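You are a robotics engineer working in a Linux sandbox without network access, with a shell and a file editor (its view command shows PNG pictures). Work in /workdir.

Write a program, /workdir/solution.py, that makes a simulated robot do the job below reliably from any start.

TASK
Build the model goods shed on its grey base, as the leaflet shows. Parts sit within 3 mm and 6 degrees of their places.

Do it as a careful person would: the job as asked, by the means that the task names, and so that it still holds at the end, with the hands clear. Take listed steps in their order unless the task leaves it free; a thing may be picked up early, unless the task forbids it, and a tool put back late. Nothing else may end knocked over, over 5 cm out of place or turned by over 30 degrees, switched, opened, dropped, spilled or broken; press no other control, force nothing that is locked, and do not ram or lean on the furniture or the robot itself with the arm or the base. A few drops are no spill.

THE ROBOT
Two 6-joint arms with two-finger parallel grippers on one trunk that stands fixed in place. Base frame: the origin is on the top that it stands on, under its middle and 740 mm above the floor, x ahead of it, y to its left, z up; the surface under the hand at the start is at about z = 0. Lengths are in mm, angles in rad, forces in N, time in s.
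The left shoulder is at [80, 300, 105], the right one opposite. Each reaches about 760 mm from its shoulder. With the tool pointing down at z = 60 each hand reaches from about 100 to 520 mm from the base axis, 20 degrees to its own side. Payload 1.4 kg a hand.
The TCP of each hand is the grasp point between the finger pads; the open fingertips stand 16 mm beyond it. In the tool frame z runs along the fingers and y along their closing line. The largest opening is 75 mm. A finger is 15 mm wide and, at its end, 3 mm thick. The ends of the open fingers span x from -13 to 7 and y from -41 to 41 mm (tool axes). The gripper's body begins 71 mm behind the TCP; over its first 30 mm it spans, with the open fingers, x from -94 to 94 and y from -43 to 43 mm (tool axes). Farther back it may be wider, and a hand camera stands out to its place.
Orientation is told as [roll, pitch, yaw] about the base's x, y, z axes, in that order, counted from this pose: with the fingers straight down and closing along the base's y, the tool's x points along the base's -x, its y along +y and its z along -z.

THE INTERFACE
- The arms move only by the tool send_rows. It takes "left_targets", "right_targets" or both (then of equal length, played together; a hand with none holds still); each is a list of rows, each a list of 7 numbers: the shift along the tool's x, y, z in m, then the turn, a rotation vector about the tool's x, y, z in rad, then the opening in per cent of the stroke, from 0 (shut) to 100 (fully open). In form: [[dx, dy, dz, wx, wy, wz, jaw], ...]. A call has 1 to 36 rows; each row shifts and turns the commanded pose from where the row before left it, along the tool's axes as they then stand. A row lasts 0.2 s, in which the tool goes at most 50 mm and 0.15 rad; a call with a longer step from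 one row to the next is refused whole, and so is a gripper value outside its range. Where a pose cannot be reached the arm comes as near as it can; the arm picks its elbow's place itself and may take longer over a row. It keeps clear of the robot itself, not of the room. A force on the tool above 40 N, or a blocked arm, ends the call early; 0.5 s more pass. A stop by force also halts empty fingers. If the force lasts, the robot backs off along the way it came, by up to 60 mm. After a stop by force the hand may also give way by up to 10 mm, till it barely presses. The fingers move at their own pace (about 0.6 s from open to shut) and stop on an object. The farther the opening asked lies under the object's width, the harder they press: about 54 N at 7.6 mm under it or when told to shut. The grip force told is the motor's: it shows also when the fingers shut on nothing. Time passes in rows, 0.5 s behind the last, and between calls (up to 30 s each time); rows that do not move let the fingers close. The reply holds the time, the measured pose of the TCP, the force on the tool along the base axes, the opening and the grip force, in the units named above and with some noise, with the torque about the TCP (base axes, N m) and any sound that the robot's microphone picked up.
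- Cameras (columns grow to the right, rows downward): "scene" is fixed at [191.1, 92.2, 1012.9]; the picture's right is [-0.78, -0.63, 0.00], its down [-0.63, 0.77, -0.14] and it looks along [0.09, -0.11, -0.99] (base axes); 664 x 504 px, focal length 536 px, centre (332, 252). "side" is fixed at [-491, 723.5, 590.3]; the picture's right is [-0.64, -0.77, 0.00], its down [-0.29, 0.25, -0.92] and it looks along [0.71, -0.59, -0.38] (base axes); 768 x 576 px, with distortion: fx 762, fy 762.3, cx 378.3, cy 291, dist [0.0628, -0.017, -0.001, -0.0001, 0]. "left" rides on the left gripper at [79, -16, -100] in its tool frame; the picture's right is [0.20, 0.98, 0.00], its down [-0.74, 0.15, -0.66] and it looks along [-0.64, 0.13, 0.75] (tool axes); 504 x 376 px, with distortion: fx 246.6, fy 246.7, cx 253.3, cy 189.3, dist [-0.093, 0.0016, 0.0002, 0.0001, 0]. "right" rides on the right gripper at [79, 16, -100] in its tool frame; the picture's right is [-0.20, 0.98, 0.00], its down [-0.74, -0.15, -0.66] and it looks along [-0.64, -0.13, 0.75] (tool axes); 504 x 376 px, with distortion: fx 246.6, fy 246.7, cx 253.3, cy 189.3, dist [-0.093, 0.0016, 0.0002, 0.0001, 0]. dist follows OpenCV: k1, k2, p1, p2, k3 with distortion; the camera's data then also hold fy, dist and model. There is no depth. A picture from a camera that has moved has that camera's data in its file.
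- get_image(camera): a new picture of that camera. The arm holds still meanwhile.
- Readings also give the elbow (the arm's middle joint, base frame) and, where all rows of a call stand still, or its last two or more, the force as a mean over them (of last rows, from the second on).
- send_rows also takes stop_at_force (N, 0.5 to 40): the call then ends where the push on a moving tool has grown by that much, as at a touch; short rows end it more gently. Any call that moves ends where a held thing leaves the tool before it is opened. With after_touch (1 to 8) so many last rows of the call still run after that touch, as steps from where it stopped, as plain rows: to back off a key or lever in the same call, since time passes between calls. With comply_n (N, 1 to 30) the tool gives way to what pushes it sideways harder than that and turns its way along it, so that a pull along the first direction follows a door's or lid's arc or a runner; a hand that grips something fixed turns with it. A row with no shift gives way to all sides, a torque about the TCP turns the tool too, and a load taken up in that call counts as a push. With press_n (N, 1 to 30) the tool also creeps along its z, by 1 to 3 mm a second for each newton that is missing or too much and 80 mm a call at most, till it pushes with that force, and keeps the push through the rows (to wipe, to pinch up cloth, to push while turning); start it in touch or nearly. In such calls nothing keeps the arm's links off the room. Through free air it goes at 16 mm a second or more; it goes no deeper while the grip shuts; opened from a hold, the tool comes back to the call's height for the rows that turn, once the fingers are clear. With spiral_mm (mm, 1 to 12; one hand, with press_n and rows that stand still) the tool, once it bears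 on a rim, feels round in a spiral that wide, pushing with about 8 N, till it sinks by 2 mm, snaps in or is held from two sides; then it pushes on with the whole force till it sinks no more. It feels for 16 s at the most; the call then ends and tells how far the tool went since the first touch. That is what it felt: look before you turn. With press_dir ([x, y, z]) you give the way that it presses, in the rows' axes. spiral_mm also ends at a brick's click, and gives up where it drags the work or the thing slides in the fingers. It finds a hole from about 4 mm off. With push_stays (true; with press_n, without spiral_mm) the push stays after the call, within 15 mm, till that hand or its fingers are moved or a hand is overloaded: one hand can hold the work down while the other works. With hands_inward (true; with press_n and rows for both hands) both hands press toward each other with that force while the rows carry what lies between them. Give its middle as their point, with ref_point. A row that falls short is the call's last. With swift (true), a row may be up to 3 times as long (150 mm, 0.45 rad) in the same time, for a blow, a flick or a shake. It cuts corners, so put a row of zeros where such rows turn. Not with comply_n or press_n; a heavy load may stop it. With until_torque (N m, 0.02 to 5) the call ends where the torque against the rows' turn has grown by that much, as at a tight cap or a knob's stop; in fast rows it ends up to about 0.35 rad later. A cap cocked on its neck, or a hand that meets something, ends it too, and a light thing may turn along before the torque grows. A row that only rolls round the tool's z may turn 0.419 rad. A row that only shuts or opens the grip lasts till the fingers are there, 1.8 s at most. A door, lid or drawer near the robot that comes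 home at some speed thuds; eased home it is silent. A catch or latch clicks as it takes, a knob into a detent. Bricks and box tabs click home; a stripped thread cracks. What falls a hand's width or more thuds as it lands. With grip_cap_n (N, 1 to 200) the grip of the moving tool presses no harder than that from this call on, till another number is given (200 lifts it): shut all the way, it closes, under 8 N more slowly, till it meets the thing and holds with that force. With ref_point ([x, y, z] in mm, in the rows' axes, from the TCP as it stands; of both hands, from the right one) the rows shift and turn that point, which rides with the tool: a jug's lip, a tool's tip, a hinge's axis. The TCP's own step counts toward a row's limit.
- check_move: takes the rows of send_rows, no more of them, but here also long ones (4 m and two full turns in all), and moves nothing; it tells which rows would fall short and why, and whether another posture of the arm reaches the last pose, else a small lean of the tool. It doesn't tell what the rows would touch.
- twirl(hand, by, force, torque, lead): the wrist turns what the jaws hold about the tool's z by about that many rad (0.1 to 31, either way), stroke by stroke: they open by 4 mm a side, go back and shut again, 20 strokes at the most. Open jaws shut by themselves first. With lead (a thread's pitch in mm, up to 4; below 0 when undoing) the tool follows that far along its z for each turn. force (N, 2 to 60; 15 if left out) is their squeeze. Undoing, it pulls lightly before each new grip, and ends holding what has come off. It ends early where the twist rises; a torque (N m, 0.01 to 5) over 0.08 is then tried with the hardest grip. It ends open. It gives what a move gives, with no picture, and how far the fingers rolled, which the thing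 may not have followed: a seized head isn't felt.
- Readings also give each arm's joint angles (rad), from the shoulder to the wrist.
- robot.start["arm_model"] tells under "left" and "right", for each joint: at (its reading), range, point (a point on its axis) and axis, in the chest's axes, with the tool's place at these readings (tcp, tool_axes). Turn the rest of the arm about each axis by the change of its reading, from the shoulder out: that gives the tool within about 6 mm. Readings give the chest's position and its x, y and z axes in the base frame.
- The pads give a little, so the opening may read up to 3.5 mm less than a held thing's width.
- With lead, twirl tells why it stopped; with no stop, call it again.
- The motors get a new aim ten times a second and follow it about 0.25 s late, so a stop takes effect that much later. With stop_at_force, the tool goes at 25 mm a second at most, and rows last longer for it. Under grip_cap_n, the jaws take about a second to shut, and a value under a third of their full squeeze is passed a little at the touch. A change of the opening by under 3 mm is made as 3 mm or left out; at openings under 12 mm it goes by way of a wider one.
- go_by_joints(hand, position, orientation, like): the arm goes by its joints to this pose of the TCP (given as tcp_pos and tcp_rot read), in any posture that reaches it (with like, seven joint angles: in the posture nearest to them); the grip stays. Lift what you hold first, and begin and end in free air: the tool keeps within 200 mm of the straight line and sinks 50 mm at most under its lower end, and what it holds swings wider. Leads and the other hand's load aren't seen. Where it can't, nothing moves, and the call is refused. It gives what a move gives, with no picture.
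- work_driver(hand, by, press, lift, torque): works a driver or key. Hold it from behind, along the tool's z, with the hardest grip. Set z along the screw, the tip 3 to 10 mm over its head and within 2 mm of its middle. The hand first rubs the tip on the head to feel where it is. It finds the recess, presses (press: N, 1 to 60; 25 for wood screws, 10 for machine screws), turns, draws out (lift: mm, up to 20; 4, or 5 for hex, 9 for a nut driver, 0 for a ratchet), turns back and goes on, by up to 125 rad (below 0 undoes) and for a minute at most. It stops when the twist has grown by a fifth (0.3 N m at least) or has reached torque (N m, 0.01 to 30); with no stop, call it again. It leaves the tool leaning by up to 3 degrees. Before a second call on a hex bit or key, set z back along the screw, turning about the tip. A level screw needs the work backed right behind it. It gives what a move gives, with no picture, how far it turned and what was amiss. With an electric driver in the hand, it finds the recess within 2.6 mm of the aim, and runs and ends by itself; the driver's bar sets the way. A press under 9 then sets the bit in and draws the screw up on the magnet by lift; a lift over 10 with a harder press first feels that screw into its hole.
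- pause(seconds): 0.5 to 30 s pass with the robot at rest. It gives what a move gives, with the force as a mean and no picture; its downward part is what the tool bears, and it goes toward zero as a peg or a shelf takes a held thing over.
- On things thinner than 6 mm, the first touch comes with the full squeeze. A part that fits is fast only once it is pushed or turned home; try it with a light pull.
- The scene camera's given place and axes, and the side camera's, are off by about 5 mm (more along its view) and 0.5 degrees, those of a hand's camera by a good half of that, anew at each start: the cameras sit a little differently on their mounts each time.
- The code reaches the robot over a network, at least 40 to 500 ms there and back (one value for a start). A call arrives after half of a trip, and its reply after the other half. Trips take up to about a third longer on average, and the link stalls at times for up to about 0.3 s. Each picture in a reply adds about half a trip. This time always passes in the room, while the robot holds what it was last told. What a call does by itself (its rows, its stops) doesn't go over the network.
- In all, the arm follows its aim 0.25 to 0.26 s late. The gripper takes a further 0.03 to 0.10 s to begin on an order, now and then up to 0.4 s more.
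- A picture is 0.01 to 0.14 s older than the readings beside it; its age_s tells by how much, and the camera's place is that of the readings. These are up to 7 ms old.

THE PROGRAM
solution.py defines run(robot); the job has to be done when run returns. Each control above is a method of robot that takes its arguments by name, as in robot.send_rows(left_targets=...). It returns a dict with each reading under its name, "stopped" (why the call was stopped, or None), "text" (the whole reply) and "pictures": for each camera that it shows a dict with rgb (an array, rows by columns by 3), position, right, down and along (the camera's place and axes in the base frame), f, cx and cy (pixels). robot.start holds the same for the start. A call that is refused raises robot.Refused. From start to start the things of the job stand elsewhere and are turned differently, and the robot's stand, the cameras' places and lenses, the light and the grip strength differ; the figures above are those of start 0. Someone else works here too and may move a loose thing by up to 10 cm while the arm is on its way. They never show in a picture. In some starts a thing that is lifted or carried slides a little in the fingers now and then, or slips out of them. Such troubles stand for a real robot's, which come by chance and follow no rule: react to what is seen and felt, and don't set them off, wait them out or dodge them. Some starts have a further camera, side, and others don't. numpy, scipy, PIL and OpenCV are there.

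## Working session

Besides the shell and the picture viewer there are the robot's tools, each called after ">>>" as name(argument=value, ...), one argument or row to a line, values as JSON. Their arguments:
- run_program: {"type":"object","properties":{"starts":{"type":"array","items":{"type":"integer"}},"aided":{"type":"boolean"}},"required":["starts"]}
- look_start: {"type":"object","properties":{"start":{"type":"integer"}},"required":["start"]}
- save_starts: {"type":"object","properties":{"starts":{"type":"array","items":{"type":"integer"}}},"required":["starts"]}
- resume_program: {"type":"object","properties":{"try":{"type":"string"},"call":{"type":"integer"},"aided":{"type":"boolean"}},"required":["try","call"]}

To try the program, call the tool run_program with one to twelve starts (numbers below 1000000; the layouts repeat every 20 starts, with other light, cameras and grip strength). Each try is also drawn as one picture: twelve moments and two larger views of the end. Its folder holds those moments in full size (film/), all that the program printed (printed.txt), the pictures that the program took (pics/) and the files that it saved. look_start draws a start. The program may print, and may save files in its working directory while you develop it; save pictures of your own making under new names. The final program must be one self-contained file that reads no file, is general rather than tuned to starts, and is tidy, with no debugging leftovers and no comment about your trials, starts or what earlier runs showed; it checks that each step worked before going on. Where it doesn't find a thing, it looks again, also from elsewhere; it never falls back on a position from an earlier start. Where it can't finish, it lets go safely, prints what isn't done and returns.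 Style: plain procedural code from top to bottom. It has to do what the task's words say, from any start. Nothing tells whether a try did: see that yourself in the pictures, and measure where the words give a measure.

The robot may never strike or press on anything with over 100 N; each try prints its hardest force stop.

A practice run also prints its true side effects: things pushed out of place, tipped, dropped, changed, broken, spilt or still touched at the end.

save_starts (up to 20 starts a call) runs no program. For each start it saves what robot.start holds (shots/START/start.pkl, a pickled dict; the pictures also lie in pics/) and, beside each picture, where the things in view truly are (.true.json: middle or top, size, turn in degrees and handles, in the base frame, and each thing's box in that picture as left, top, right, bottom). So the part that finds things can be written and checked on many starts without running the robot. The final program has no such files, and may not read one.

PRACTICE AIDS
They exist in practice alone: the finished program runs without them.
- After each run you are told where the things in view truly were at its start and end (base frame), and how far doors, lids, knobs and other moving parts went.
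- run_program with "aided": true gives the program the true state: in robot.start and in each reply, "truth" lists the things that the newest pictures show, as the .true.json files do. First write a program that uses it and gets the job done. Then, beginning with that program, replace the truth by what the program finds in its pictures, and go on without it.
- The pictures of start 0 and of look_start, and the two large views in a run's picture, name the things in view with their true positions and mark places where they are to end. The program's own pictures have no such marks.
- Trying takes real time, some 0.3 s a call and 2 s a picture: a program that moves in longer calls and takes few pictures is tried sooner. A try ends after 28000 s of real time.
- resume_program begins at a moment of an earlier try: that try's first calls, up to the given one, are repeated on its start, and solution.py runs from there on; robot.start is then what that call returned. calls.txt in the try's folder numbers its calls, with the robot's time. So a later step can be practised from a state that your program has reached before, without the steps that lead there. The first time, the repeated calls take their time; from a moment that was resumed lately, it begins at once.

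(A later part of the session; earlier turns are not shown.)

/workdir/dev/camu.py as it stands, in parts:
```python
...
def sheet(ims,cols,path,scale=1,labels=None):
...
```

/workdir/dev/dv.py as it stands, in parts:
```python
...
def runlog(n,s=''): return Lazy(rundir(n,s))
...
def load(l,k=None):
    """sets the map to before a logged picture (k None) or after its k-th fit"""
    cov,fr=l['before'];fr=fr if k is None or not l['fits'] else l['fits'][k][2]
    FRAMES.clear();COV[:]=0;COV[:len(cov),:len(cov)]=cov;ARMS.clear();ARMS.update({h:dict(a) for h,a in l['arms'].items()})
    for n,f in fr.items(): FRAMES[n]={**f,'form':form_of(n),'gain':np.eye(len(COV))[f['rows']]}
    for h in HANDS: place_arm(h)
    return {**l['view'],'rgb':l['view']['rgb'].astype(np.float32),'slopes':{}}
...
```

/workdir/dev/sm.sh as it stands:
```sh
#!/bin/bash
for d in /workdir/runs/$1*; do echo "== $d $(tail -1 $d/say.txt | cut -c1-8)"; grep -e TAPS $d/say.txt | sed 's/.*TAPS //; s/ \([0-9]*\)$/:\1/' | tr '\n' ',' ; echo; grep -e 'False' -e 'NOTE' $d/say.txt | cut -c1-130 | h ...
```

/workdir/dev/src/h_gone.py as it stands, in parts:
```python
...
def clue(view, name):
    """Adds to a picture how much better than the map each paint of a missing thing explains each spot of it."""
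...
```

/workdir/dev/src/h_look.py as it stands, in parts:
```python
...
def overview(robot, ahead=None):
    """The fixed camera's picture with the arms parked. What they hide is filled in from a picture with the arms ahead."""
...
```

```bash
cd /workdir/dev; ./sm.sh 027 24; cat dv.py
```

```text
== /workdir/runs/027_start10001 [854] pa
post 1:1,post 1:1,post 2:1,post 4:3,post 4:2,post 5:1,post 5:1,post 5:1,
[176] NOTE DROP TEST post 1 14
[180] NOTE dropped post 1 [ 248.07 -263.96  108.12] test
[183]   seen False [ 196.21   45.63  104.45   -2.71   13.57 -177.35] [1.34 1.81 1.27] grip [ 0.57 -0.01 -0.96 -0.   -0.05  0.  ]
[183] insert right post 1 base -> False 6.2s
[183]   seated? post 1 False [-196.21  -45.63  104.45   -8.75   -1.75    2.12] [1.34 1.81 1.27 0.45 0.43 0.54]
[412] NOTE DROP TEST post 3 18
[417] NOTE dropped post 3 [ 269.44 -132.75   73.17] test
[419]   seen False [  8.2   63.17  69.32  -0.79   0.16 -51.83] [1.25 1.41 1.14] grip [-0.35 -0.01  1.28  0.   -0.05 -0.  ]
[419] insert right post 3 base -> False 7.2s
[419]   seated? post 3 False [-63.17   8.2   69.32  -0.66  -0.44  38.17] [1.25 1.41 1.14 0.4  0.41 0.51]
[456] locate post 3 -> False 37.3s
[456] build_step post 3 -> False 61.7s
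[456] NOTE FAILED post 3
[503]   NOTE slid [0.74 0.83 0.52] [-1.96  0.04  3.22 -0.01  5.57 -0.02]
[583]   NOTE slid [0.85 0.86 0.79] [-1.9   0.08  2.31 -0.04  2.77  0.05]
[636] NOTE DROP TEST post 5 3
[639] NOTE dropped post 5 [ 314.11 -267.73  124.2 ] test
[644]   seen False [  25.24  195.99  120.49   -9.63    0.52 -169.45] [1.28 1.3  1.04] grip [-0.29 -0.    0.6   0.   -0.13 -0.  ]
[644] insert right post 5 base -> False 8.1s
[644]   seated? post 5 False [ -25.24 -195.99  120.49   -0.35   -6.49   10.28] [1.28 1.3  1.04 0.36 0.4  0.5 ]
[742]   NOTE slid [0.72 0.74] [-1.67 -0.08  2.72 -0.05 -1.77 -0.08]
== /workdir/runs/027_start11002 [775] pa
post 1:1,post 3:1,post 3:1,post 4:1,post 4:1,post 5:1,
[208] NOTE DROP TEST post 2 8
[211] NOTE dropped post 2 [ 376.48 -188.64   96.86] test
[213]   seen False [-67.84 -73.73  93.02   0.37  -2.52  -3.79] [1.38 1.55 1.23] grip [-0.49 -0.   -0.44  0.   -0.02  0.01]
[213] insert right post 2 base -> False 5.2s
[213]   seated? post 2 False [-67.84 -73.73  93.02   0.37  -2.52  -3.79] [1.38 1.55 1.23 0.44 0.42 0.53]
[288] locate post 2 -> False 74.7s
[288] build_step post 2 -> False 97.1s
[288] NOTE FAILED post 2
[345]   NOTE slid [0.66 0.82 0.37 0.36] [-1.58  0.    2.35  0.    4.08 -0.05]
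[405] NOTE DROP TEST post 4 9
[409] NOTE dropped post 4 [ 335.74 -242.49  101.76] test
[411]   seen False [-119.32   49.41   97.94   -3.44   -1.29  -50.52] [1.3  1.42 1.12] grip [ 0.09 -0.   -0.72 -0.   -0.06 -0.01]
[411] insert right post 4 base -> False 5.3s
[411]   seated? post 4 False [ -49.41 -119.32   97.94   -1.5    -3.31   39.45] [1.3  1.42 1.12 0.39 0.41 0.51]
[511] take right post 4 -> False 19.9s
[511]   seated? post 4 False [157.48  -3.57   5.81  91.34  14.14  15.68] [0.17 0.78 0.21 0.83 0.19 0.9 ]
[531] take right post 4 -> False 15.7s
[531]   seated? post 4 False [156.99  -3.2    4.49  89.68  14.52  15.63] [0.16 0.7  0.18 0.92 0.18 0.78]
[643] NOTE DROP TEST post 6 4
[646] NOTE dropped post 6 [ 273.77 -211.3    85.75] test
[649]   seen False [ 75.99 -37.76  81.89  -0.38   0.29  57.35] [1.19 1.32 1.08] grip [ 0.02  0.   -0.5   0.    0.09 -0.  ]
[649] insert right post 6 base -> False 6.5s
[649]   seated? post 6 False [-37.76 -75.99  81.89  -0.06   0.46 -32.65] [1.19 1.32 1.08 0.36 0.4  0.5 ]
[767] locate post 6 -> False 117.5s
== /workdir/runs/027_start12003 [1003] p
post 1:2,post 2:2,post 3:2,post 4:1,post 5:1,post 6:1,partition:2,gable 1:1,
[198]   NOTE slid [0.72 0.78 0.41] [-1.91 -0.04  2.96  0.01  2.03 -0.02]
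[401]   NOTE slid [0.44 0.33 0.48 0.43 0.74 0.76] [ 0.32  0.12 18.91  0.03 -4.02 -0.05]
[539] NOTE DROP TEST partition 3
[543] NOTE dropped partition [270.03 181.81 108.44] test
[545]   seen False [  63.24 -208.83   90.57   -0.13   -3.08  -54.51] [1.56 1.37 1.14] grip [ 0.5  -0.   -0.33 -0.    0.12 -0.  ]
[545] insert left partition base -> False 6.1s
[545]   seated? partition False [  63.24 -208.83   90.57   -0.13   -3.08  -54.51] [1.56 1.37 1.14 0.42 0.37 0.53]
[623] take left partition -> False 31.5s
[623]   seated? partition False [-83.9  237.45 -13.33  -7.03   5.12 -68.16] [0.32 0.39 0.24 0.18 0.17 0.14]
[660] take left partition -> False 31.8s
[660]   seated? partition False [-84.03 237.54 -13.15  -7.11   5.08 -68.07] [0.32 0.35 0.26 0.22 0.19 0.19]
[829] NOTE DROP TEST gable 2 7
[832] NOTE dropped gable 2 [345.93 284.5  354.26] test
[835]   seen False [  30.64 -395.86  336.41  -38.31   30.67  -55.12] [1.62 1.97 1.35] grip [-0.34 -0.    0.36  0.    0.16  0.  ]
[835] insert left gable 2 base -> False 6.1s
[835]   seated? gable 2 False [  30.64 -395.86  336.41  -38.31   30.67  -55.12] [1.62 1.97 1.35 0.47 0.37 0.5 ]
[863] plan_move gable 2 -> False 0.1s
[863] plan_move gable 2 -> False 0.1s
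[863] plan_move gable 2 -> False 0.1s
[863] plan_move gable 2 -> False 0.1s
[863] plan_move gable 2 -> False 0.1s
[863] plan_move gable 2 -> False 0.1s
[864] plan_move gable 2 -> False 0.1s
[864] plan_move gable 2 -> False 0.1s
== /workdir/runs/027_start13004 [1455] p
post 1:2,post 2:2,post 3:1,post 4:2,post 5:1,post 6:1,partition:1,gable 1:2,gable 2:1,gable 2:1,plain:3,door:1,door:1,door:1,
[170] spot vent -> False 0.1s
[175] spot vent -> False 0.1s
[175] inspect vent -> False 7.6s
[236] pass_through left -> False 10.4s
[295] locate vent -> False 127.8s
[456]   NOTE slid [0.79 0.78 0.8  0.75] [-1.96 -0.04  3.56 -0.06  3.4   0.01]
[504]   NOTE slid [0.73 0.76 0.66 0.63] [-1.14 -0.01  3.03  0.03  3.55 -0.1 ]
[661]   NOTE slid [0.5  0.75 0.77 0.73 0.55] [ 2.86 -0.01  6.08  0.02 -1.28  0.06]
[710] NOTE DROP TEST gable 1 4
[714] NOTE dropped gable 1 [337.67 177.29 111.58] test
[718]   seen False [-35.73 141.09  93.64  -2.02   0.04  83.82] [1.39 1.29 1.1 ] grip [ 0.84  0.01 -0.68  0.   -0.14  0.  ]
[718] insert left gable 1 base -> False 7.7s
[718]   seated? gable 1 False [-35.73 141.09  93.64  -2.02   0.04  83.82] [1.39 1.29 1.1  0.41 0.36 0.51]
[794]   NOTE slid [0.52 0.75 0.73 0.7  0.55] [ 0.52  0.01  2.79 -0.03 -2.07  0.17]
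[919]   NOTE slid [0.27 0.54 0.56 0.58 0.48] [ 1.98 -0.07 12.13  0.34  2.15 -0.06]
[1039] NOTE DROP TEST window 1 11
[1043] NOTE dropped window 1 [350.31 -43.21 131.12] test
[1044]   seen False [ 32.93   8.11 113.19  -2.41  -2.93   2.51] [1.42 1.23 1.16] grip [-0.67  0.02 -4.85  0.   -0.43 -0.  ]
[1044] insert right window 1 base -> False 5.6s
[1044]   seated? window 1 False [ 32.93   8.11 113.19  -2.41  -2.93   2.51] [1.42 1.23 1.16 0.42 0.36 0.49]
[1187] locate window 1 -> False 142.9s
[1187] build_step window 1 -> False 176.0s
[1187] NOTE FAILED window 1
[1201] NOTE DROP TEST door 4
== /workdir/runs/027_start14007 [582] pa
beam:1,chimney:1,roof:1,
[168] NOTE DROP TEST beam 12
[171] NOTE dropped beam [369.47  26.74  76.63] test
[174]   seen False [ 117.01 -201.48   76.63    0.16    2.47  115.52] [2.66 2.65 1.22] grip [-2.22  0.01 -0.63 -0.   -0.1  -0.  ]
[174] insert left beam -> False 6.6s
[174]   seated? beam False [-117.01  201.48   76.63    2.18   -0.14  -64.46] [2.66 2.65 1.22 0.42 0.38 0.72]
[334] take left beam -> False 27.6s
[334]   seated? beam False [-130.58  316.51    2.21  -24.1    -6.19   23.92] [2.67 1.59 0.95 2.72 0.37 0.43]
[364] take left beam -> False 24.5s
[364]   seated? beam False [-131.64  315.34    0.36  -29.33   -3.36   24.16] [2.15 1.52 0.88 2.23 0.33 0.43]
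[367] plan_move beam -> False 0.1s
[367] plan_move beam -> False 0.1s
[368] plan_move beam -> False 0.1s
[368] plan_move beam -> False 0.1s
[368] plan_move beam -> False 0.1s
[368] plan_move beam -> False 0.1s
[368] build_step beam -> False 215.4s
[368] NOTE FAILED beam
[384] NOTE DROP TEST chimney 4
[386] NOTE dropped chimney [208.73  58.08  79.81] test
[388]   seen False [ 47.59  93.41  79.81  -0.44  -0.03 -15.69] [2.07 2.53 1.19] grip [ 0.85 -0.01  0.91  0.   -0.05 -0.  ]
[388] insert left chimney -> False 4.3s
[388]   seated? chimney False [ 47.59  93.41  79.81  -0.44  -0.03 -15.69] [2.07 2.53 1.19 0.37 0.41 0.68]
[485] NOTE DROP TEST roof 13
[489] NOTE dropped roof [ 432.01 -124.53  144.7 ] test
== /workdir/runs/027_start15009 [1046] p
pot:1,pot:1,pot:1,
[159] NOTE DROP TEST vent 12
[163] NOTE dropped vent [300.89 -56.08  67.51] test
[165]   seen False [-79.65 -88.72  67.51   6.26   8.12 -77.76] [2.66 2.72 1.29] grip [ 0.19  0.    0.24  0.   -0.17  0.  ]
[165] insert right vent -> False 6.2s
[165]   seated? vent False [-79.65 -88.72  67.51   6.26   8.12 -77.76] [2.66 2.72 1.29 0.45 0.38 0.71]
[192] locate vent -> False 27.1s
[192] build_step vent -> False 44.7s
[192] NOTE FAILED vent
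[234] NOTE DROP TEST barrel 10
[240] NOTE dropped barrel [436.32 -98.15  54.44] test
[242]   seen False [-50.01  44.57  54.44  -4.92   0.99  21.11] [2.6  2.73 1.27] grip [-3.51  0.01 -1.64 -0.   -0.28 -0.  ]
[242] insert right barrel -> False 8.2s
[242]   seated? barrel False [-31.75  58.99  54.44  -4.65   1.82   1.12] [2.6  2.73 1.27 0.4  0.43 0.7 ]
[348] take right barrel -> False 38.2s
[348]   seated? barrel False [-54.8   -8.49  10.72  26.48  85.54   1.51] [0.57 1.62 1.68 0.55 0.31 1.84]
[391] take right barrel -> False 28.6s
[391]   seated? barrel False [-54.86  -8.36  10.66  26.88  85.52   1.68] [0.58 1.62 1.68 0.59 0.37 1.88]
[419] take right barrel -> False 23.0s
[419]   seated? barrel False [-54.1   -8.33  11.09  27.55  85.44   2.24] [0.59 1.6  1.65 0.55 0.29 1.98]
[462] take right barrel -> False 29.6s
[462]   seated? barrel False [-54.76  -8.13  10.66  28.08  84.98   2.53] [0.61 1.59 1.66 0.6  0.32 1.91]
[507] take right barrel -> False 31.4s
[507]   seated? barrel False [-53.77  -8.33  10.94  27.17  85.24   2.12] [0.58 1.58 1.65 0.6  0.31 2.  ]
[537] take right barrel -> False 24.7s
"""dev harness: the core plus logging, aided map, overlays"""
import glob,pickle,json,sys,time,os
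sys.path.insert(0,'/workdir/dev')
for _f in sorted(glob.glob('/workdir/dev/src/[a-z]_*.py')): exec(compile(open(_f).read(),_f,'exec'))
from camu import sheet,start
np.set_printoptions(precision=2,suppress=True,linewidth=200)
KIND={'goods shed base':'base','grooved timber post':'post','door panel':'door','window panel':'window','plain brick panel':'plain','plastered partition':'partition','brick gable':'gable','ridge beam':'beam','slate roof':'roof'}
def truth_of(s): return json.load(open(f'/workdir/shots/{s%20}/pics/000_scene.true.json'))['things']
def aided_map(truth,leaf=((470,257),(507,-143))):
    x,y=truth[1]['centre'][0]+25,truth[1]['centre'][1]-48
    put('mat',at(x+98,y+225),spread(3,3,.1,.01,.01,.1),form=FORMS['mat'])
    put('post rack',at(x,y),spread(.5,.5,.1,.02,.02,.2),form=FORMS['post rack']);put('wall rack',at(x+45,y+450),spread(2,2,.1,.02,.02,.2),form=FORMS['wall rack'])
    n={}
    for t in truth:
        k=KIND[t['name']];n[k]=n.get(k,0)+1;name=f'{k} {n[k]}' if k in('post','window','gable') else k
        put(name,at(*t['centre'][:2],t['foot_top_z'][0],t['yaw']*DEG),spread(.7,.7,.1,.05,.05,.6) if k in('base','roof','beam') else spread(.6,.6,.1,.2,.2,.6),form=FORMS[k])
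    A,B=np.array(leaf,float);u=unit(B-A);m=np.array([-u[1],u[0]])
    FIXTURES['leaflet']=[solid([(*(p+m*d),z) for p in(A-5*u,B+5*u) for d,z in((0,0),(150,262),(250,0))],'lead')['planes']]
LOG=[];_picture=picture;_fit=fit;T0=time.time()
def picture(robot,hand):
    dump();v=_picture(robot,hand);LOG.append(dict(view={**v,'rgb':v['rgb'].astype(np.uint8),'slopes':{}},hand=hand,arms={h:dict(a) for h,a in ARMS.items()},before=small(remember()),fits=[]));v['n']=len(LOG)-1;return v
def small(m): return m[0].astype(np.float32)[:6*len(m[1]),:6*len(m[1])].copy(),{n:{k:v for k,v in f.items() if k not in('form','gain')} for n,f in m[1].items()}
def fit(view,names):
    t=time.time();r=_fit(view,names)
    if 'n' in view and LOG[view['n']]: LOG[view['n']]['fits'].append((names,r,small(remember())[1]))
    say('  fit',view.get('n'),{k:(int(c),round(float(s),2)) for k,(c,s) in r.items() if c},f'{time.time()-t:.1f}s');return r
OUT=[]
def say(*a):
    OUT.append(' '.join(str(x) for x in a))
    if os.path.basename(os.getcwd())=='dev': print(OUT[-1])
    else: open('say.txt','a').write(f'[{time.time()-T0:.0f}] '+OUT[-1]+'\n')
def dump():
    os.makedirs('L',exist_ok=True)
    for i,l in enumerate(LOG):
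        if l is not None: pickle.dump(l,open(f'L/{i:03d}.pkl','wb'))
        if i<len(LOG)-1: LOG[i]=None
class Lazy:
    def __init__(s,d): s.f=sorted(glob.glob(d+'/L/*.pkl'))
    def __len__(s): return len(s.f)
    def __getitem__(s,i): return pickle.load(open(s.f[i],'rb'))
def rundir(n,s=''): return sorted(glob.glob(f'/workdir/runs/{n:03d}_*{s}'))[0]
def runlog(n,s=''): return Lazy(rundir(n,s))
def form_of(n): return FINGERS[int(n.split()[-1])] if 'finger' in n else FORMS.get(kind_of(n))
def load(l,k=None):
    """sets the map to before a logged picture (k None) or after its k-th fit"""
    cov,fr=l['before'];fr=fr if k is None or not l['fits'] else l['fits'][k][2]
    FRAMES.clear();COV[:]=0;COV[:len(cov),:len(cov)]=cov;ARMS.clear();ARMS.update({h:dict(a) for h,a in l['arms'].items()})
    for n,f in fr.items(): FRAMES[n]={**f,'form':form_of(n),'gain':np.eye(len(COV))[f['rows']]}
    for h in HANDS: place_arm(h)
    return {**l['view'],'rgb':l['view']['rgb'].astype(np.float32),'slopes':{}}
def overlay(view,names,s=2,crop=None,gam=0.7):
    im=(255*(view['rgb']/255)**gam).astype(np.uint8);im=cv2.resize(im,None,fx=s,fy=s,interpolation=cv2.INTER_CUBIC)
    e=expected_edges(view,names) if names else {'index':[]}
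    if len(e['index']):
        px,_=edge_pixels(view,e);m,w=measure(view,e,px,2.5)
        for p,a,b in zip(px,m,w): cv2.circle(im,tuple(int(round(v*16)) for v in (p+.5)*s-.5),14,(0,255,0) if abs(a)<1 and b>.3 else (255,255,0) if b>.3 else (255,0,255),-1,cv2.LINE_AA,4)
    return im if crop is None else im[int(crop[2]*s):int(crop[3]*s),int(crop[0]*s):int(crop[1]*s)]
def show(n,idx,s=1.5,cols=3,crop=(52,452,0,260),names=None,k=-1,st='',out='a'):
    L=runlog(n,st) if isinstance(n,int) else n;ims=[]
    for i in idx:
        v=load(L[i],k);ims.append(overlay(v,[x for x in things() if 'finger' not in x or L[i]['hand'] in x] if names is None else names,s,crop))
    sheet(ims,cols,f'/workdir/v/{out}.png',1,list(idx))
def rect(view,T,ax,ra,rb,off,s=8,gam=0.6,grid=10):
    """view of the plane of thing pose T (camera axes) spanned by axes ax=(a,b); b is up"""
    a=np.arange(ra[0],ra[1],1/s);b=np.arange(rb[1],rb[0],-1/s);A,B=np.meshgrid(a,b);P=np.full((A.size,3),float(off));P[:,ax[0]]=A.ravel();P[:,ax[1]]=B.ravel()
    m=project(view,apply(T,P)).astype(np.float32).reshape(*A.shape,2)
    im=(255*(np.clip(cv2.remap(view['rgb'],m[...,0],m[...,1],cv2.INTER_CUBIC),0,255)/255.)**gam).astype(np.uint8)
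    for x in range(-200,201,grid):
        for y in range(-200,201,grid): cv2.circle(im,(int((x-ra[0])*s),int((rb[1]-y)*s)),2 if x==0 or y==0 else 1,(0,255,255),-1)
    return im
def six(x): return np.r_[x[:3],x[3:]/DEG].round(2)
def begin(robot,layout):
    enter_arms(robot.start);enter_fixtures(robot.start['pictures']['scene']['position']);aided_map(truth_of(layout))
    for h in HANDS:
        confirm(make_view(h+' camera',robot.start['pictures'][h]),[f'{h} finger -1',f'{h} finger 1'],0.3);set_aim(robot,h)
        say(h,'mount',six(offset(ARMS[h]['mount'],FRAMES[h+' camera']['T'])))
def report(layout):
    tr={KIND[t['name']]:t for t in truth_of(layout)};P=np.array(truth_of(layout)[1]['centre'][:2])+(25,-48)
    d=where('post rack')[:2,3]-P
    say('rack off',d.round(1),round(yaw_of(where('post rack'))/DEG,1),'wall',(where('wall rack','post rack')[:2,3]).round(1),'mat',where('mat','post rack')[:2,3].round(1),'leaflet',(where('leaflet')[:2,3]-where('mat')[:2,3]).round())
    W=at(*P)@inverse(where('post rack'))
    for n in('base','roof','beam'):
        T=W@where(n);say(' ',n,FRAMES[n]['sure'],(T[:2,3]-tr[n]['centre'][:2]).round(1),round(T[2,3],1),round((yaw_of(T)/DEG-tr[n]['yaw']+180)%360-180,1))
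    say(' ',*[f"{n} {FRAMES[n]['sure']} {(W@where(n))[:3,3].round()} {yaw_of(where(n))/DEG:.0f}" for n in('chimney','barrel','vent','pot')])
def layout_here(): return int(os.getcwd().split('start')[-1])%20
def wrap(name,show=lambda r:r):
    f=globals()[name]
    def g(*a,**k):
        t=time.time();r=f(*a,**k);say(name,*[x for x in a if isinstance(x,str)],'->',show(r),f'{time.time()-t:.1f}s');return r
    globals()[name]=g
wrap('seek');wrap('spot');wrap('inspect');wrap('locate');wrap('pass_through');wrap('route',lambda r:r is not None);wrap('viewpoint',lambda r:r and r[0])
def checkpoint(robot,tag):
    """state for resume_program: the number of the last call is in calls.txt at this clock"""
    r=robot.pause(seconds=0.5);say('CHECKPOINT',tag,'clock',r['clock'])
    [v.update(slopes={},rgb=None) for v in LENSES.values()];pickle.dump((remember()[0],{n:{k:v for k,v in f.items() if k not in('form',)} for n,f in FRAMES.items()},ARMS,FIXTURES,LENSES),open(f'ck_{tag}.pkl','wb'))
def restore(path):
    cov,fr,arms,fx,ln=pickle.load(open(path,'rb'));LENSES.update(ln);FRAMES.clear();COV[:]=cov;ARMS.clear();ARMS.update(arms);FIXTURES.clear();FIXTURES.update(fx)
    for n,f in fr.items(): FRAMES[n]={**f,'form':form_of(n)}
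wrap('take');wrap('insert');wrap('build_step');wrap('plan_move',lambda r:r is not None)
def closeups(L,items,name,z=10,r=32,s=6,cols=6,names=None,out='a'):
    """items: picture numbers or (number, fit index); a plain and an overlaid crop round a thing"""
    ims=[];lab=[]
    for it in items:
        i,k=it if isinstance(it,tuple) else (it,-1)
        v=load(L[i],k);p=project(v,apply(where(name,v['camera']),[(0,0,z)]))[0].astype(int).clip(r,v['size']-r);c=(p[0]-r,p[0]+r,p[1]-r,p[1]+r)
        ims+=[overlay(v,[],s,c),overlay(v,names or [name],s,c)];lab+=[it]*2
    sheet(ims,cols,f'/workdir/v/{out}.png',1,lab)
```

```bash
cd /workdir/runs/027_start10001; sed -n '/DROP TEST post 3/,/NOTE FAILED post 3/p' say.txt | grep -v ' fit ' | cut -c1-260 | head -50
```

```text
[412] NOTE DROP TEST post 3 18
[417] NOTE dropped post 3 [ 269.44 -132.75   73.17] test
[417] route right -> True 0.0s
[419] pass_through right -> True 7.2s
[419]   seen False [  8.2   63.17  69.32  -0.79   0.16 -51.83] [1.25 1.41 1.14] grip [-0.35 -0.01  1.28  0.   -0.05 -0.  ]
[419] insert right post 3 base -> False 7.2s
[419]   seated? post 3 False [-63.17   8.2   69.32  -0.66  -0.44  38.17] [1.25 1.41 1.14 0.4  0.41 0.51]
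[419] route left -> True 0.0s
[422] pass_through left -> True 2.8s
[422] route right -> True 0.0s
[424] pass_through right -> True 2.4s
[425] route left -> True 0.0s
[427] pass_through left -> True 2.8s
[427] route right -> True 0.0s
[430] pass_through right -> True 2.8s
[434]   found post 3 [(0.39, array([  77., -268.,   10.]), array([-0.75, -0.65,  0.12])), (0.34, array([  24., -316.,   10.]), array([0.77, 0.64, 0.06])), (0.32, array([  33., -281.,    8.]), array([0.83, 0.11, 0.55])), (0.29, array([  39., -264.,   10.]), arr
[434] viewpoint -> None 0.0s
[435]   found post 3 [(0.36, array([  82., -262.,    8.]), array([-0.71, -0.66,  0.25])), (0.36, array([  21., -315.,   23.]), array([ 0.76,  0.62, -0.18])), (0.3, array([  87., -325.,   14.]), array([-0.62,  0.78, -0.05])), (0.29, array([  56., -258.,    4.])
[435] viewpoint -> None 0.0s
[437]   found post 3 [(0.39, array([  23., -306.,   35.]), array([ 0.81,  0.47, -0.35])), (0.38, array([  81., -274.,   10.]), array([-0.81, -0.59,  0.09])), (0.3, array([  75., -322.,   29.]), array([-0.45,  0.86, -0.25])), (0.29, array([  61., -303.,   55.])
[437] viewpoint -> None 0.0s
[438]   found post 3 [(0.37, array([  70., -263.,    9.]), array([-0.6 , -0.7 ,  0.38])), (0.36, array([  25., -315.,   22.]), array([ 0.7 ,  0.69, -0.18])), (0.3, array([  41., -255.,   26.]), array([ 0.4 , -0.89, -0.23])), (0.3, array([  35., -261.,    9.]),
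[438] viewpoint -> left 0.0s
[438] route left -> True 0.0s
[446] pass_through left -> True 7.4s
[449]   found post 3 [(0.69, array([  35., -308.,   56.]), array([ 0.54,  0.49, -0.69])), (0.67, array([  82., -262.,    7.]), array([-0.62, -0.49,  0.61])), (0.62, array([  88., -312.,   52.]), array([-0.53,  0.61, -0.59])), (0.6, array([  47., -260.,   10.])
[449] viewpoint -> None 0.0s
[450]   found post 3 [(0.69, array([  83., -270.,    6.]), array([-0.67, -0.39,  0.63])), (0.63, array([  32., -305.,   60.]), array([ 0.54,  0.38, -0.75])), (0.56, array([  85., -303.,   66.]), array([-0.49,  0.31, -0.82])), (0.55, array([  52., -265.,    7.]
[450] viewpoint -> None 0.0s
[453]   found post 3 [(0.64, array([  41., -298.,   60.]), array([ 0.5 ,  0.43, -0.75])), (0.63, array([  84., -268.,    5.]), array([-0.62, -0.39,  0.68])), (0.57, array([  56., -260.,    6.]), array([ 0.38, -0.64,  0.66])), (0.53, array([  89., -316.,   20.]
[453] viewpoint -> None 0.0s
[455]   found post 3 [(0.69, array([  36., -307.,   54.]), array([ 0.55,  0.51, -0.66])), (0.68, array([  76., -268.,    6.]), array([-0.5 , -0.48,  0.72])), (0.58, array([  38., -267.,   10.]), array([ 0.68, -0.72,  0.12])), (0.56, array([  76., -320.,   39.]
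[455] viewpoint -> None 0.0s
[456]   found post 3 [(0.69, array([  77., -267.,    6.]), array([-0.57, -0.48,  0.66])), (0.69, array([  39., -309.,   60.]), array([ 0.4 ,  0.59, -0.7 ])), (0.64, array([ 105., -288.,   16.]), array([-0.97,  0.2 , -0.11])), (0.62, array([  92., -317.,   21.]
[456] viewpoint -> None 0.0s
[456] locate post 3 -> False 37.3s
[456] build_step post 3 -> False 61.7s
[456] NOTE FAILED post 3
```

```bash
cd /workdir/runs/027_start11002; sed -n '/DROP TEST post 2/,/NOTE FAILED post 2/p' say.txt | grep -v -e ' fit ' -e route -e pass_thr | cut -c1-220 | head -40;  sed -n '/DROP TEST post 6/,/NOTE FAILED post 6/p' say.txt | grep -v -e ' fit ' -e route -e pass_thr | cut -c1-220 | head -40
```

```text
[208] NOTE DROP TEST post 2 8
[211] NOTE dropped post 2 [ 376.48 -188.64   96.86] test
[213]   seen False [-67.84 -73.73  93.02   0.37  -2.52  -3.79] [1.38 1.55 1.23] grip [-0.49 -0.   -0.44  0.   -0.02  0.01]
[213] insert right post 2 base -> False 5.2s
[213]   seated? post 2 False [-67.84 -73.73  93.02   0.37  -2.52  -3.79] [1.38 1.55 1.23 0.44 0.42 0.53]
[227]   found post 2 [(0.35, array([  61., -481.,   35.]), array([ 0.05,  0.94, -0.34])), (0.34, array([  74., -413.,    8.]), array([-0.19, -0.84,  0.51])), (0.29, array([  89., -476.,   63.]), array([-0.48,  0.4 , -0.7
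[227] viewpoint -> right 0.1s
[234]   found post 2 [(0.65, array([  51., -321.,    8.]), array([0.56, 0.81, 0.15])), (0.65, array([  68., -261.,   35.]), array([-0.15, -0.93, -0.34])), (0.63, array([  89., -260.,   24.]), array([-0.55, -0.81, -0.21])
[234] viewpoint -> None 0.0s
[235]   found post 2 [(0.6, array([  64., -259.,   28.]), array([-0.04, -0.97, -0.24])), (0.6, array([  93., -262.,   27.]), array([-0.55, -0.79, -0.26])), (0.58, array([  56., -325.,    9.]), array([0.3 , 0.91, 0.3 ])),
[235] viewpoint -> None 0.0s
[237]   found post 2 [(0.63, array([  56., -326.,    9.]), array([0.34, 0.91, 0.24])), (0.61, array([  91., -260.,   30.]), array([-0.52, -0.8 , -0.3 ])), (0.6, array([  50., -322.,    7.]), array([0.56, 0.74, 0.38])), (
[237] viewpoint -> left 0.0s
[254]   found post 2 [(0.84, array([  55., -328.,   10.]), array([0.36, 0.93, 0.05])), (0.84, array([  76., -257.,   17.]), array([-0.26, -0.96, -0.1 ])), (0.79, array([  40., -318.,    8.]), array([0.7 , 0.71, 0.05])), 
[254]   judged [  54.51 -327.84   10.36] [0.36 0.93 0.05] [0.16 0.06] [0.19 0.12]
[254]   judged [  76.47 -257.37   16.63] [-0.26 -0.96 -0.1 ] [0.41 0.24] [0.36 0.14]
[254]   judged [  39.98 -318.16    8.37] [0.7  0.71 0.05] [0.06 0.14] [0.07 0.2 ]
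[254]   judged [  97.21 -276.42   15.76] [-0.76 -0.64 -0.11] [0.2 0.2] [0.2  0.22]
[254]   judged [ 376.48 -188.64   96.86] [-0.04 -0.01  1.  ] [0. 0.] [0. 0.]
[255] viewpoint -> left 0.0s
[263]   found post 2 [(0.94, array([  51., -287.,   67.]), array([ 0.51,  0.11, -0.85])), (0.93, array([  70., -262.,    9.]), array([-0.18, -0.98,  0.07])), (0.91, array([  31., -315.,   21.]), array([ 0.84,  0.51, -0.1
[263]   judged [  51.08 -286.89   66.89] [ 0.51  0.11 -0.85] [0.05 0.17 0.19] [0.11 0.2  0.29]
[264]   judged [  70.07 -261.99    8.94] [-0.18 -0.98  0.07] [0.25 0.01 0.06] [0.3  0.09 0.11]
[264]   judged [  31.36 -314.92   20.8 ] [ 0.84  0.51 -0.17] [0.14 0.11 0.11] [0.15 0.14 0.2 ]
[264]   judged [  58.04 -331.56   10.16] [ 0.12  0.99 -0.  ] [0.36 0.13 0.04] [0.29 0.17 0.05]
[264]   judged [ 376.48 -188.64   96.86] [-0.04 -0.01  1.  ] [0. 0. 0.] [0. 0. 0.]
[264] viewpoint -> None 0.0s
[267]   found post 2 [(0.96, array([  50., -287.,   67.]), array([ 0.53,  0.2 , -0.83])), (0.93, array([  86., -269.,    5.]), array([-0.58, -0.36,  0.73])), (0.92, array([  59., -343.,   11.]), array([ 0.03,  1.  , -0.0
[267]   judged [  49.77 -286.92   66.52] [ 0.53  0.2  -0.83] [0.04 0.09 0.07] [0.1  0.2  0.11]
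[268]   judged [  86.36 -269.49    5.45] [-0.58 -0.36  0.73] [0.11 0.07 0.11] [0.16 0.11 0.13]
[268]   judged [  58.68 -342.73   11.29] [ 0.03  1.   -0.03] [0.33 0.16 0.02] [0.32 0.21 0.07]
[268]   judged [  70.66 -259.34   10.55] [-0.15 -0.99 -0.  ] [0.21 0.14 0.07] [0.3  0.16 0.11]
[268]   judged [ 376.48 -188.64   96.86] [-0.04 -0.01  1.  ] [0. 0. 0.] [0. 0. 0.]
[268] viewpoint -> None 0.0s
[271]   found post 2 [(0.97, array([  96., -272.,    8.]), array([-0.83, -0.51,  0.23])), (0.96, array([  44., -296.,   57.]), array([ 0.65,  0.31, -0.69])), (0.93, array([  82., -259.,    9.]), array([-0.37, -0.92,  0.1
[272]   judged [  95.95 -272.06    8.29] [-0.83 -0.51  0.23] [0.12 0.17 0.14] [0.18 0.21 0.2 ]
[272]   judged [  44.38 -296.     56.93] [ 0.65  0.31 -0.69] [0.05 0.25 0.15] [0.09 0.32 0.22]
[273]   judged [  81.55 -259.1     8.94] [-0.37 -0.92  0.11] [0.22 0.21 0.09] [0.32 0.25 0.11]
[273]   judged [  55.3  -335.26   10.49] [0.19 0.98 0.  ] [0.14 0.07 0.08] [0.21 0.16 0.15]
[273]   judged [ 376.48 -188.64   96.86] [-0.04 -0.01  1.  ] [0. 0. 0.] [0. 0. 0.]
[643] NOTE DROP TEST post 6 4
[646] NOTE dropped post 6 [ 273.77 -211.3    85.75] test
[649]   seen False [ 75.99 -37.76  81.89  -0.38   0.29  57.35] [1.19 1.32 1.08] grip [ 0.02  0.   -0.5   0.    0.09 -0.  ]
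[649] insert right post 6 base -> False 6.5s
[649]   seated? post 6 False [-37.76 -75.99  81.89  -0.06   0.46 -32.65] [1.19 1.32 1.08 0.36 0.4  0.5 ]
[666]   found post 6 [(0.48, array([  57., -260.,    9.]), array([-0.1 , -0.93,  0.36])), (0.47, array([  52., -330.,   47.]), array([-0.05,  0.85, -0.53])), (0.42, array([  44., -324.,   38.]), array([ 0.52,  0.73, -0.4
[666] viewpoint -> left 0.0s
[677]   found post 6 [(0.87, array([  82., -268.,    8.]), array([-0.6 , -0.59,  0.54])), (0.82, array([  37., -308.,   52.]), array([ 0.64,  0.43, -0.63])), (0.6, array([  44., -265.,    7.]), array([ 0.7 , -0.27,  0.66
[677] viewpoint -> left 0.0s
[683]   found post 6 [(1.16, array([  47., -319.,   59.]), array([ 0.22,  0.59, -0.77])), (1.15, array([  76., -274.,    5.]), array([-0.4 , -0.5 ,  0.77])), (0.73, array([  98., -285.,   45.]), array([-0.81, -0.25, -0.5
[683]   judged [  46.89 -318.54   59.13] [ 0.22  0.59 -0.77] [0.   0.18] [0.   0.22]
[683]   judged [  75.57 -274.42    4.54] [-0.4  -0.5   0.77] [0.  0.4] [0.   0.29]
[684]   judged [  98.15 -284.93   44.84] [-0.81 -0.25 -0.53] [0.   0.09] [0.   0.16]
[684]   judged [ 273.77 -211.3    85.75] [0.01 0.   1.  ] [0.2 0. ] [0.22 0.  ]
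[684] viewpoint -> left 0.0s
[692]   found post 6 [(1.72, array([  87., -272.,    7.]), array([-0.59, -0.5 ,  0.63])), (1.72, array([  46., -300.,   57.]), array([ 0.59,  0.42, -0.69])), (1.39, array([  80., -289.,   74.]), array([-0.25,  0.2 , -0.9
[692]   judged [  86.83 -272.09    7.23] [-0.59 -0.5   0.63] [0.24 0.26 0.07] [0.23 0.16 0.1 ]
[693]   judged [  46.46 -299.75   57.21] [ 0.59  0.42 -0.69] [0.14 0.27 0.09] [0.19 0.25 0.12]
[693]   judged [  80.29 -289.1    73.53] [-0.25  0.2  -0.95] [0.17 0.05 0.12] [0.13 0.07 0.15]
[693]   judged [  56.18 -262.43    6.48] [ 0.58 -0.38  0.72] [0.11 0.05 0.18] [0.17 0.08 0.18]
[693]   judged [ 273.77 -211.3    85.75] [0.01 0.   1.  ] [0.19 0.   0.01] [0.18 0.   0.04]
[693] viewpoint -> left 0.0s
[702]   found post 6 [(1.96, array([  45., -308.,   57.]), array([ 0.58,  0.39, -0.71])), (1.95, array([  94., -270.,    6.]), array([-0.67, -0.26,  0.7 ])), (1.72, array([  66., -274.,    2.]), array([ 0.12, -0.19,  0.9
[702]   judged [  45.01 -307.91   57.25] [ 0.58  0.39 -0.71] [0.32 0.09 0.13] [0.32 0.17 0.15]
[703]   judged [  93.72 -269.63    5.6 ] [-0.67 -0.26  0.7 ] [0.12 0.19 0.05] [0.17 0.22 0.07]
[703]   judged [  66.21 -274.09    1.65] [ 0.12 -0.19  0.97] [0.16 0.34 0.09] [0.19 0.37 0.12]
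[703]   judged [  44.98 -265.79    9.39] [ 0.73 -0.68  0.01] [0.17 0.11 0.22] [0.2  0.1  0.23]
[703]   judged [ 273.77 -211.3    85.75] [0.01 0.   1.  ] [0.   0.04 0.  ] [0.   0.11 0.  ]
[703] viewpoint -> left 0.0s
[714]   found post 6 [(2.5, array([  47., -308.,   63.]), array([ 0.39,  0.44, -0.81])), (2.48, array([  91., -273.,    6.]), array([-0.59, -0.35,  0.73])), (2.25, array([  54., -271.,   61.]), array([ 0.58, -0.25, -0.77
[714]   judged [  47.05 -307.74   62.58] [ 0.39  0.44 -0.81] [0.   0.14 0.37] [0.   0.15 0.32]
[714]   judged [  90.98 -272.52    6.02] [-0.59 -0.35  0.73] [0.   0.16 0.04] [0.   0.21 0.07]
[715]   judged [  53.55 -270.96   60.91] [ 0.58 -0.25 -0.77] [0.   0.12 0.13] [0.   0.13 0.19]
[715]   judged [  97.5  -306.69   47.87] [-0.6   0.55 -0.58] [0.   0.11 0.18] [0.   0.2  0.23]
[715]   judged [ 273.77 -211.3    85.75] [0.01 0.   1.  ] [0. 0. 0.] [0.   0.   0.06]
[715] viewpoint -> left 0.0s
[725]   found post 6 [(2.84, array([  53., -282.,   64.]), array([ 0.56,  0.08, -0.83])), (2.71, array([  95., -267.,    6.]), array([-0.57, -0.33,  0.75])), (2.41, array([  95., -300.,   63.]), array([-0.43,  0.46, -0.7
[726]   judged [  53.19 -282.07   63.87] [ 0.56  0.08 -0.83] [0.15 0.18 0.08] [0.18 0.21 0.07]
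[726]   judged [  94.8  -267.25    5.74] [-0.57 -0.33  0.75] [0.13 0.1  0.07] [0.22 0.19 0.07]
[726]   judged [  95.36 -300.37   63.42] [-0.43  0.46 -0.77] [0.21 0.1  0.09] [0.29 0.15 0.1 ]
```

```bash
cd /workdir/dev; cat t12.py; for s in 10001 11002 15009 13004; do echo $s; python - <<E
import pickle,glob
out=[]
for f in sorted(glob.glob('/workdir/runs/027_start$s/L/*.pkl')):
    l=pickle.load(open(f,'rb'))
    if l['hand']=='scene': out.append(int(f[-7:-4]))
print(out,f[-7:-4])
E
done; df -h /workdir | tail -1
```

```text
from dv import *
import dv
n,st,name=int(sys.argv[1]),sys.argv[2],sys.argv[3];L=runlog(n,st);idx=[int(x) for x in sys.argv[4:]]
load(L[idx[0]]);last=where(name);clues=[];ims=[];views=[];dv.say=lambda *a:print(*a) if a[0]!='  fit' else None
for i in idx:
    v=load(L[i]);put(name,last,TUMBLED);FRAMES[name]['absent']=True;t=time.time()
    if L[i]['hand']!='scene': confirm(v,[o for o in scenery() if FRAMES[o]['sure']]);views.append((v,where(v['camera'])))
    clues.append(clue(v,name));t1=time.time()
    found=resting_poses(clues,name,round_the_mat(),last[:3,3])
    print(i,f'{t1-t:.1f}s {time.time()-t1:.1f}s',[(round(float(s),2),T[:3,3].round(),T[:3,2]) for s,T in found[:3]])
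    FRAMES[name].update(T=found[0][1],absent=False)
    p=project(v,apply(where(name,v['camera']),[(0,0,25)]))[0].astype(int);r=45 if L[i]['hand']=='scene' else 90;p=p.clip(r,v['size']-r)
    ims.append(overlay(v,[name],270//r,(p[0]-r,p[0]+r,p[1]-r,p[1]+r)))
vs=[]
for k,(v,C) in enumerate(views[-3:]):
    put(f'lookout {k}',C,spread(.7,.7,.7,.2,.2,.2));vs.append({**v,'camera':f'lookout {k}'})
if len(vs)>1: t=time.time();print(judge(vs,name,[T for s,T in found]),time.time()-t,where(name)[:3,3],where(name)[:3,2])
sheet(ims,3,'/workdir/v/a.png',.7,idx)
10001
[0, 12, 13, 41, 42, 71, 72, 97] 097
11002
[0, 20, 21, 43, 44, 86, 87, 97] 097
15009
[0, 13, 14, 22, 23, 94, 95, 166] 166
13004
[0, 10, 11, 82, 83, 131, 132, 144, 145, 159, 160, 179] 179
/dev/vda        252G  4.8G   77G   6% /
```

```bash
cd /workdir/dev; cat > t13.py <<'E'
from dv import *
import dv
def ov(L,i):
    a=load(L[i]);seq=[a,None];b=load(L[i+1]);dv.fixed_view=lambda r,h:b
    return overview(None,a)
if __name__=='__main__':
  ims=[]
  for st,i,name in (('10001',41,'post 3'),('11002',20,'post 2'),('15009',13,'vent')):
    L=runlog(27,st);v=ov(L,i);FRAMES[name]['absent']=True
    c=clue(v,name);b=c['better'].max(0)
    ims+=[(255*(v['rgb']/255)**.7).astype(np.uint8),cv2.applyColorMap(np.clip(b*200,0,255).astype(np.uint8),cv2.COLORMAP_HOT)[...,::-1]]
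  sheet(ims,2,'/workdir/v/a.png',1,list(range(6)))
E
OMP_NUM_THREADS=1 python t13.py
```

```text
(no output)
```

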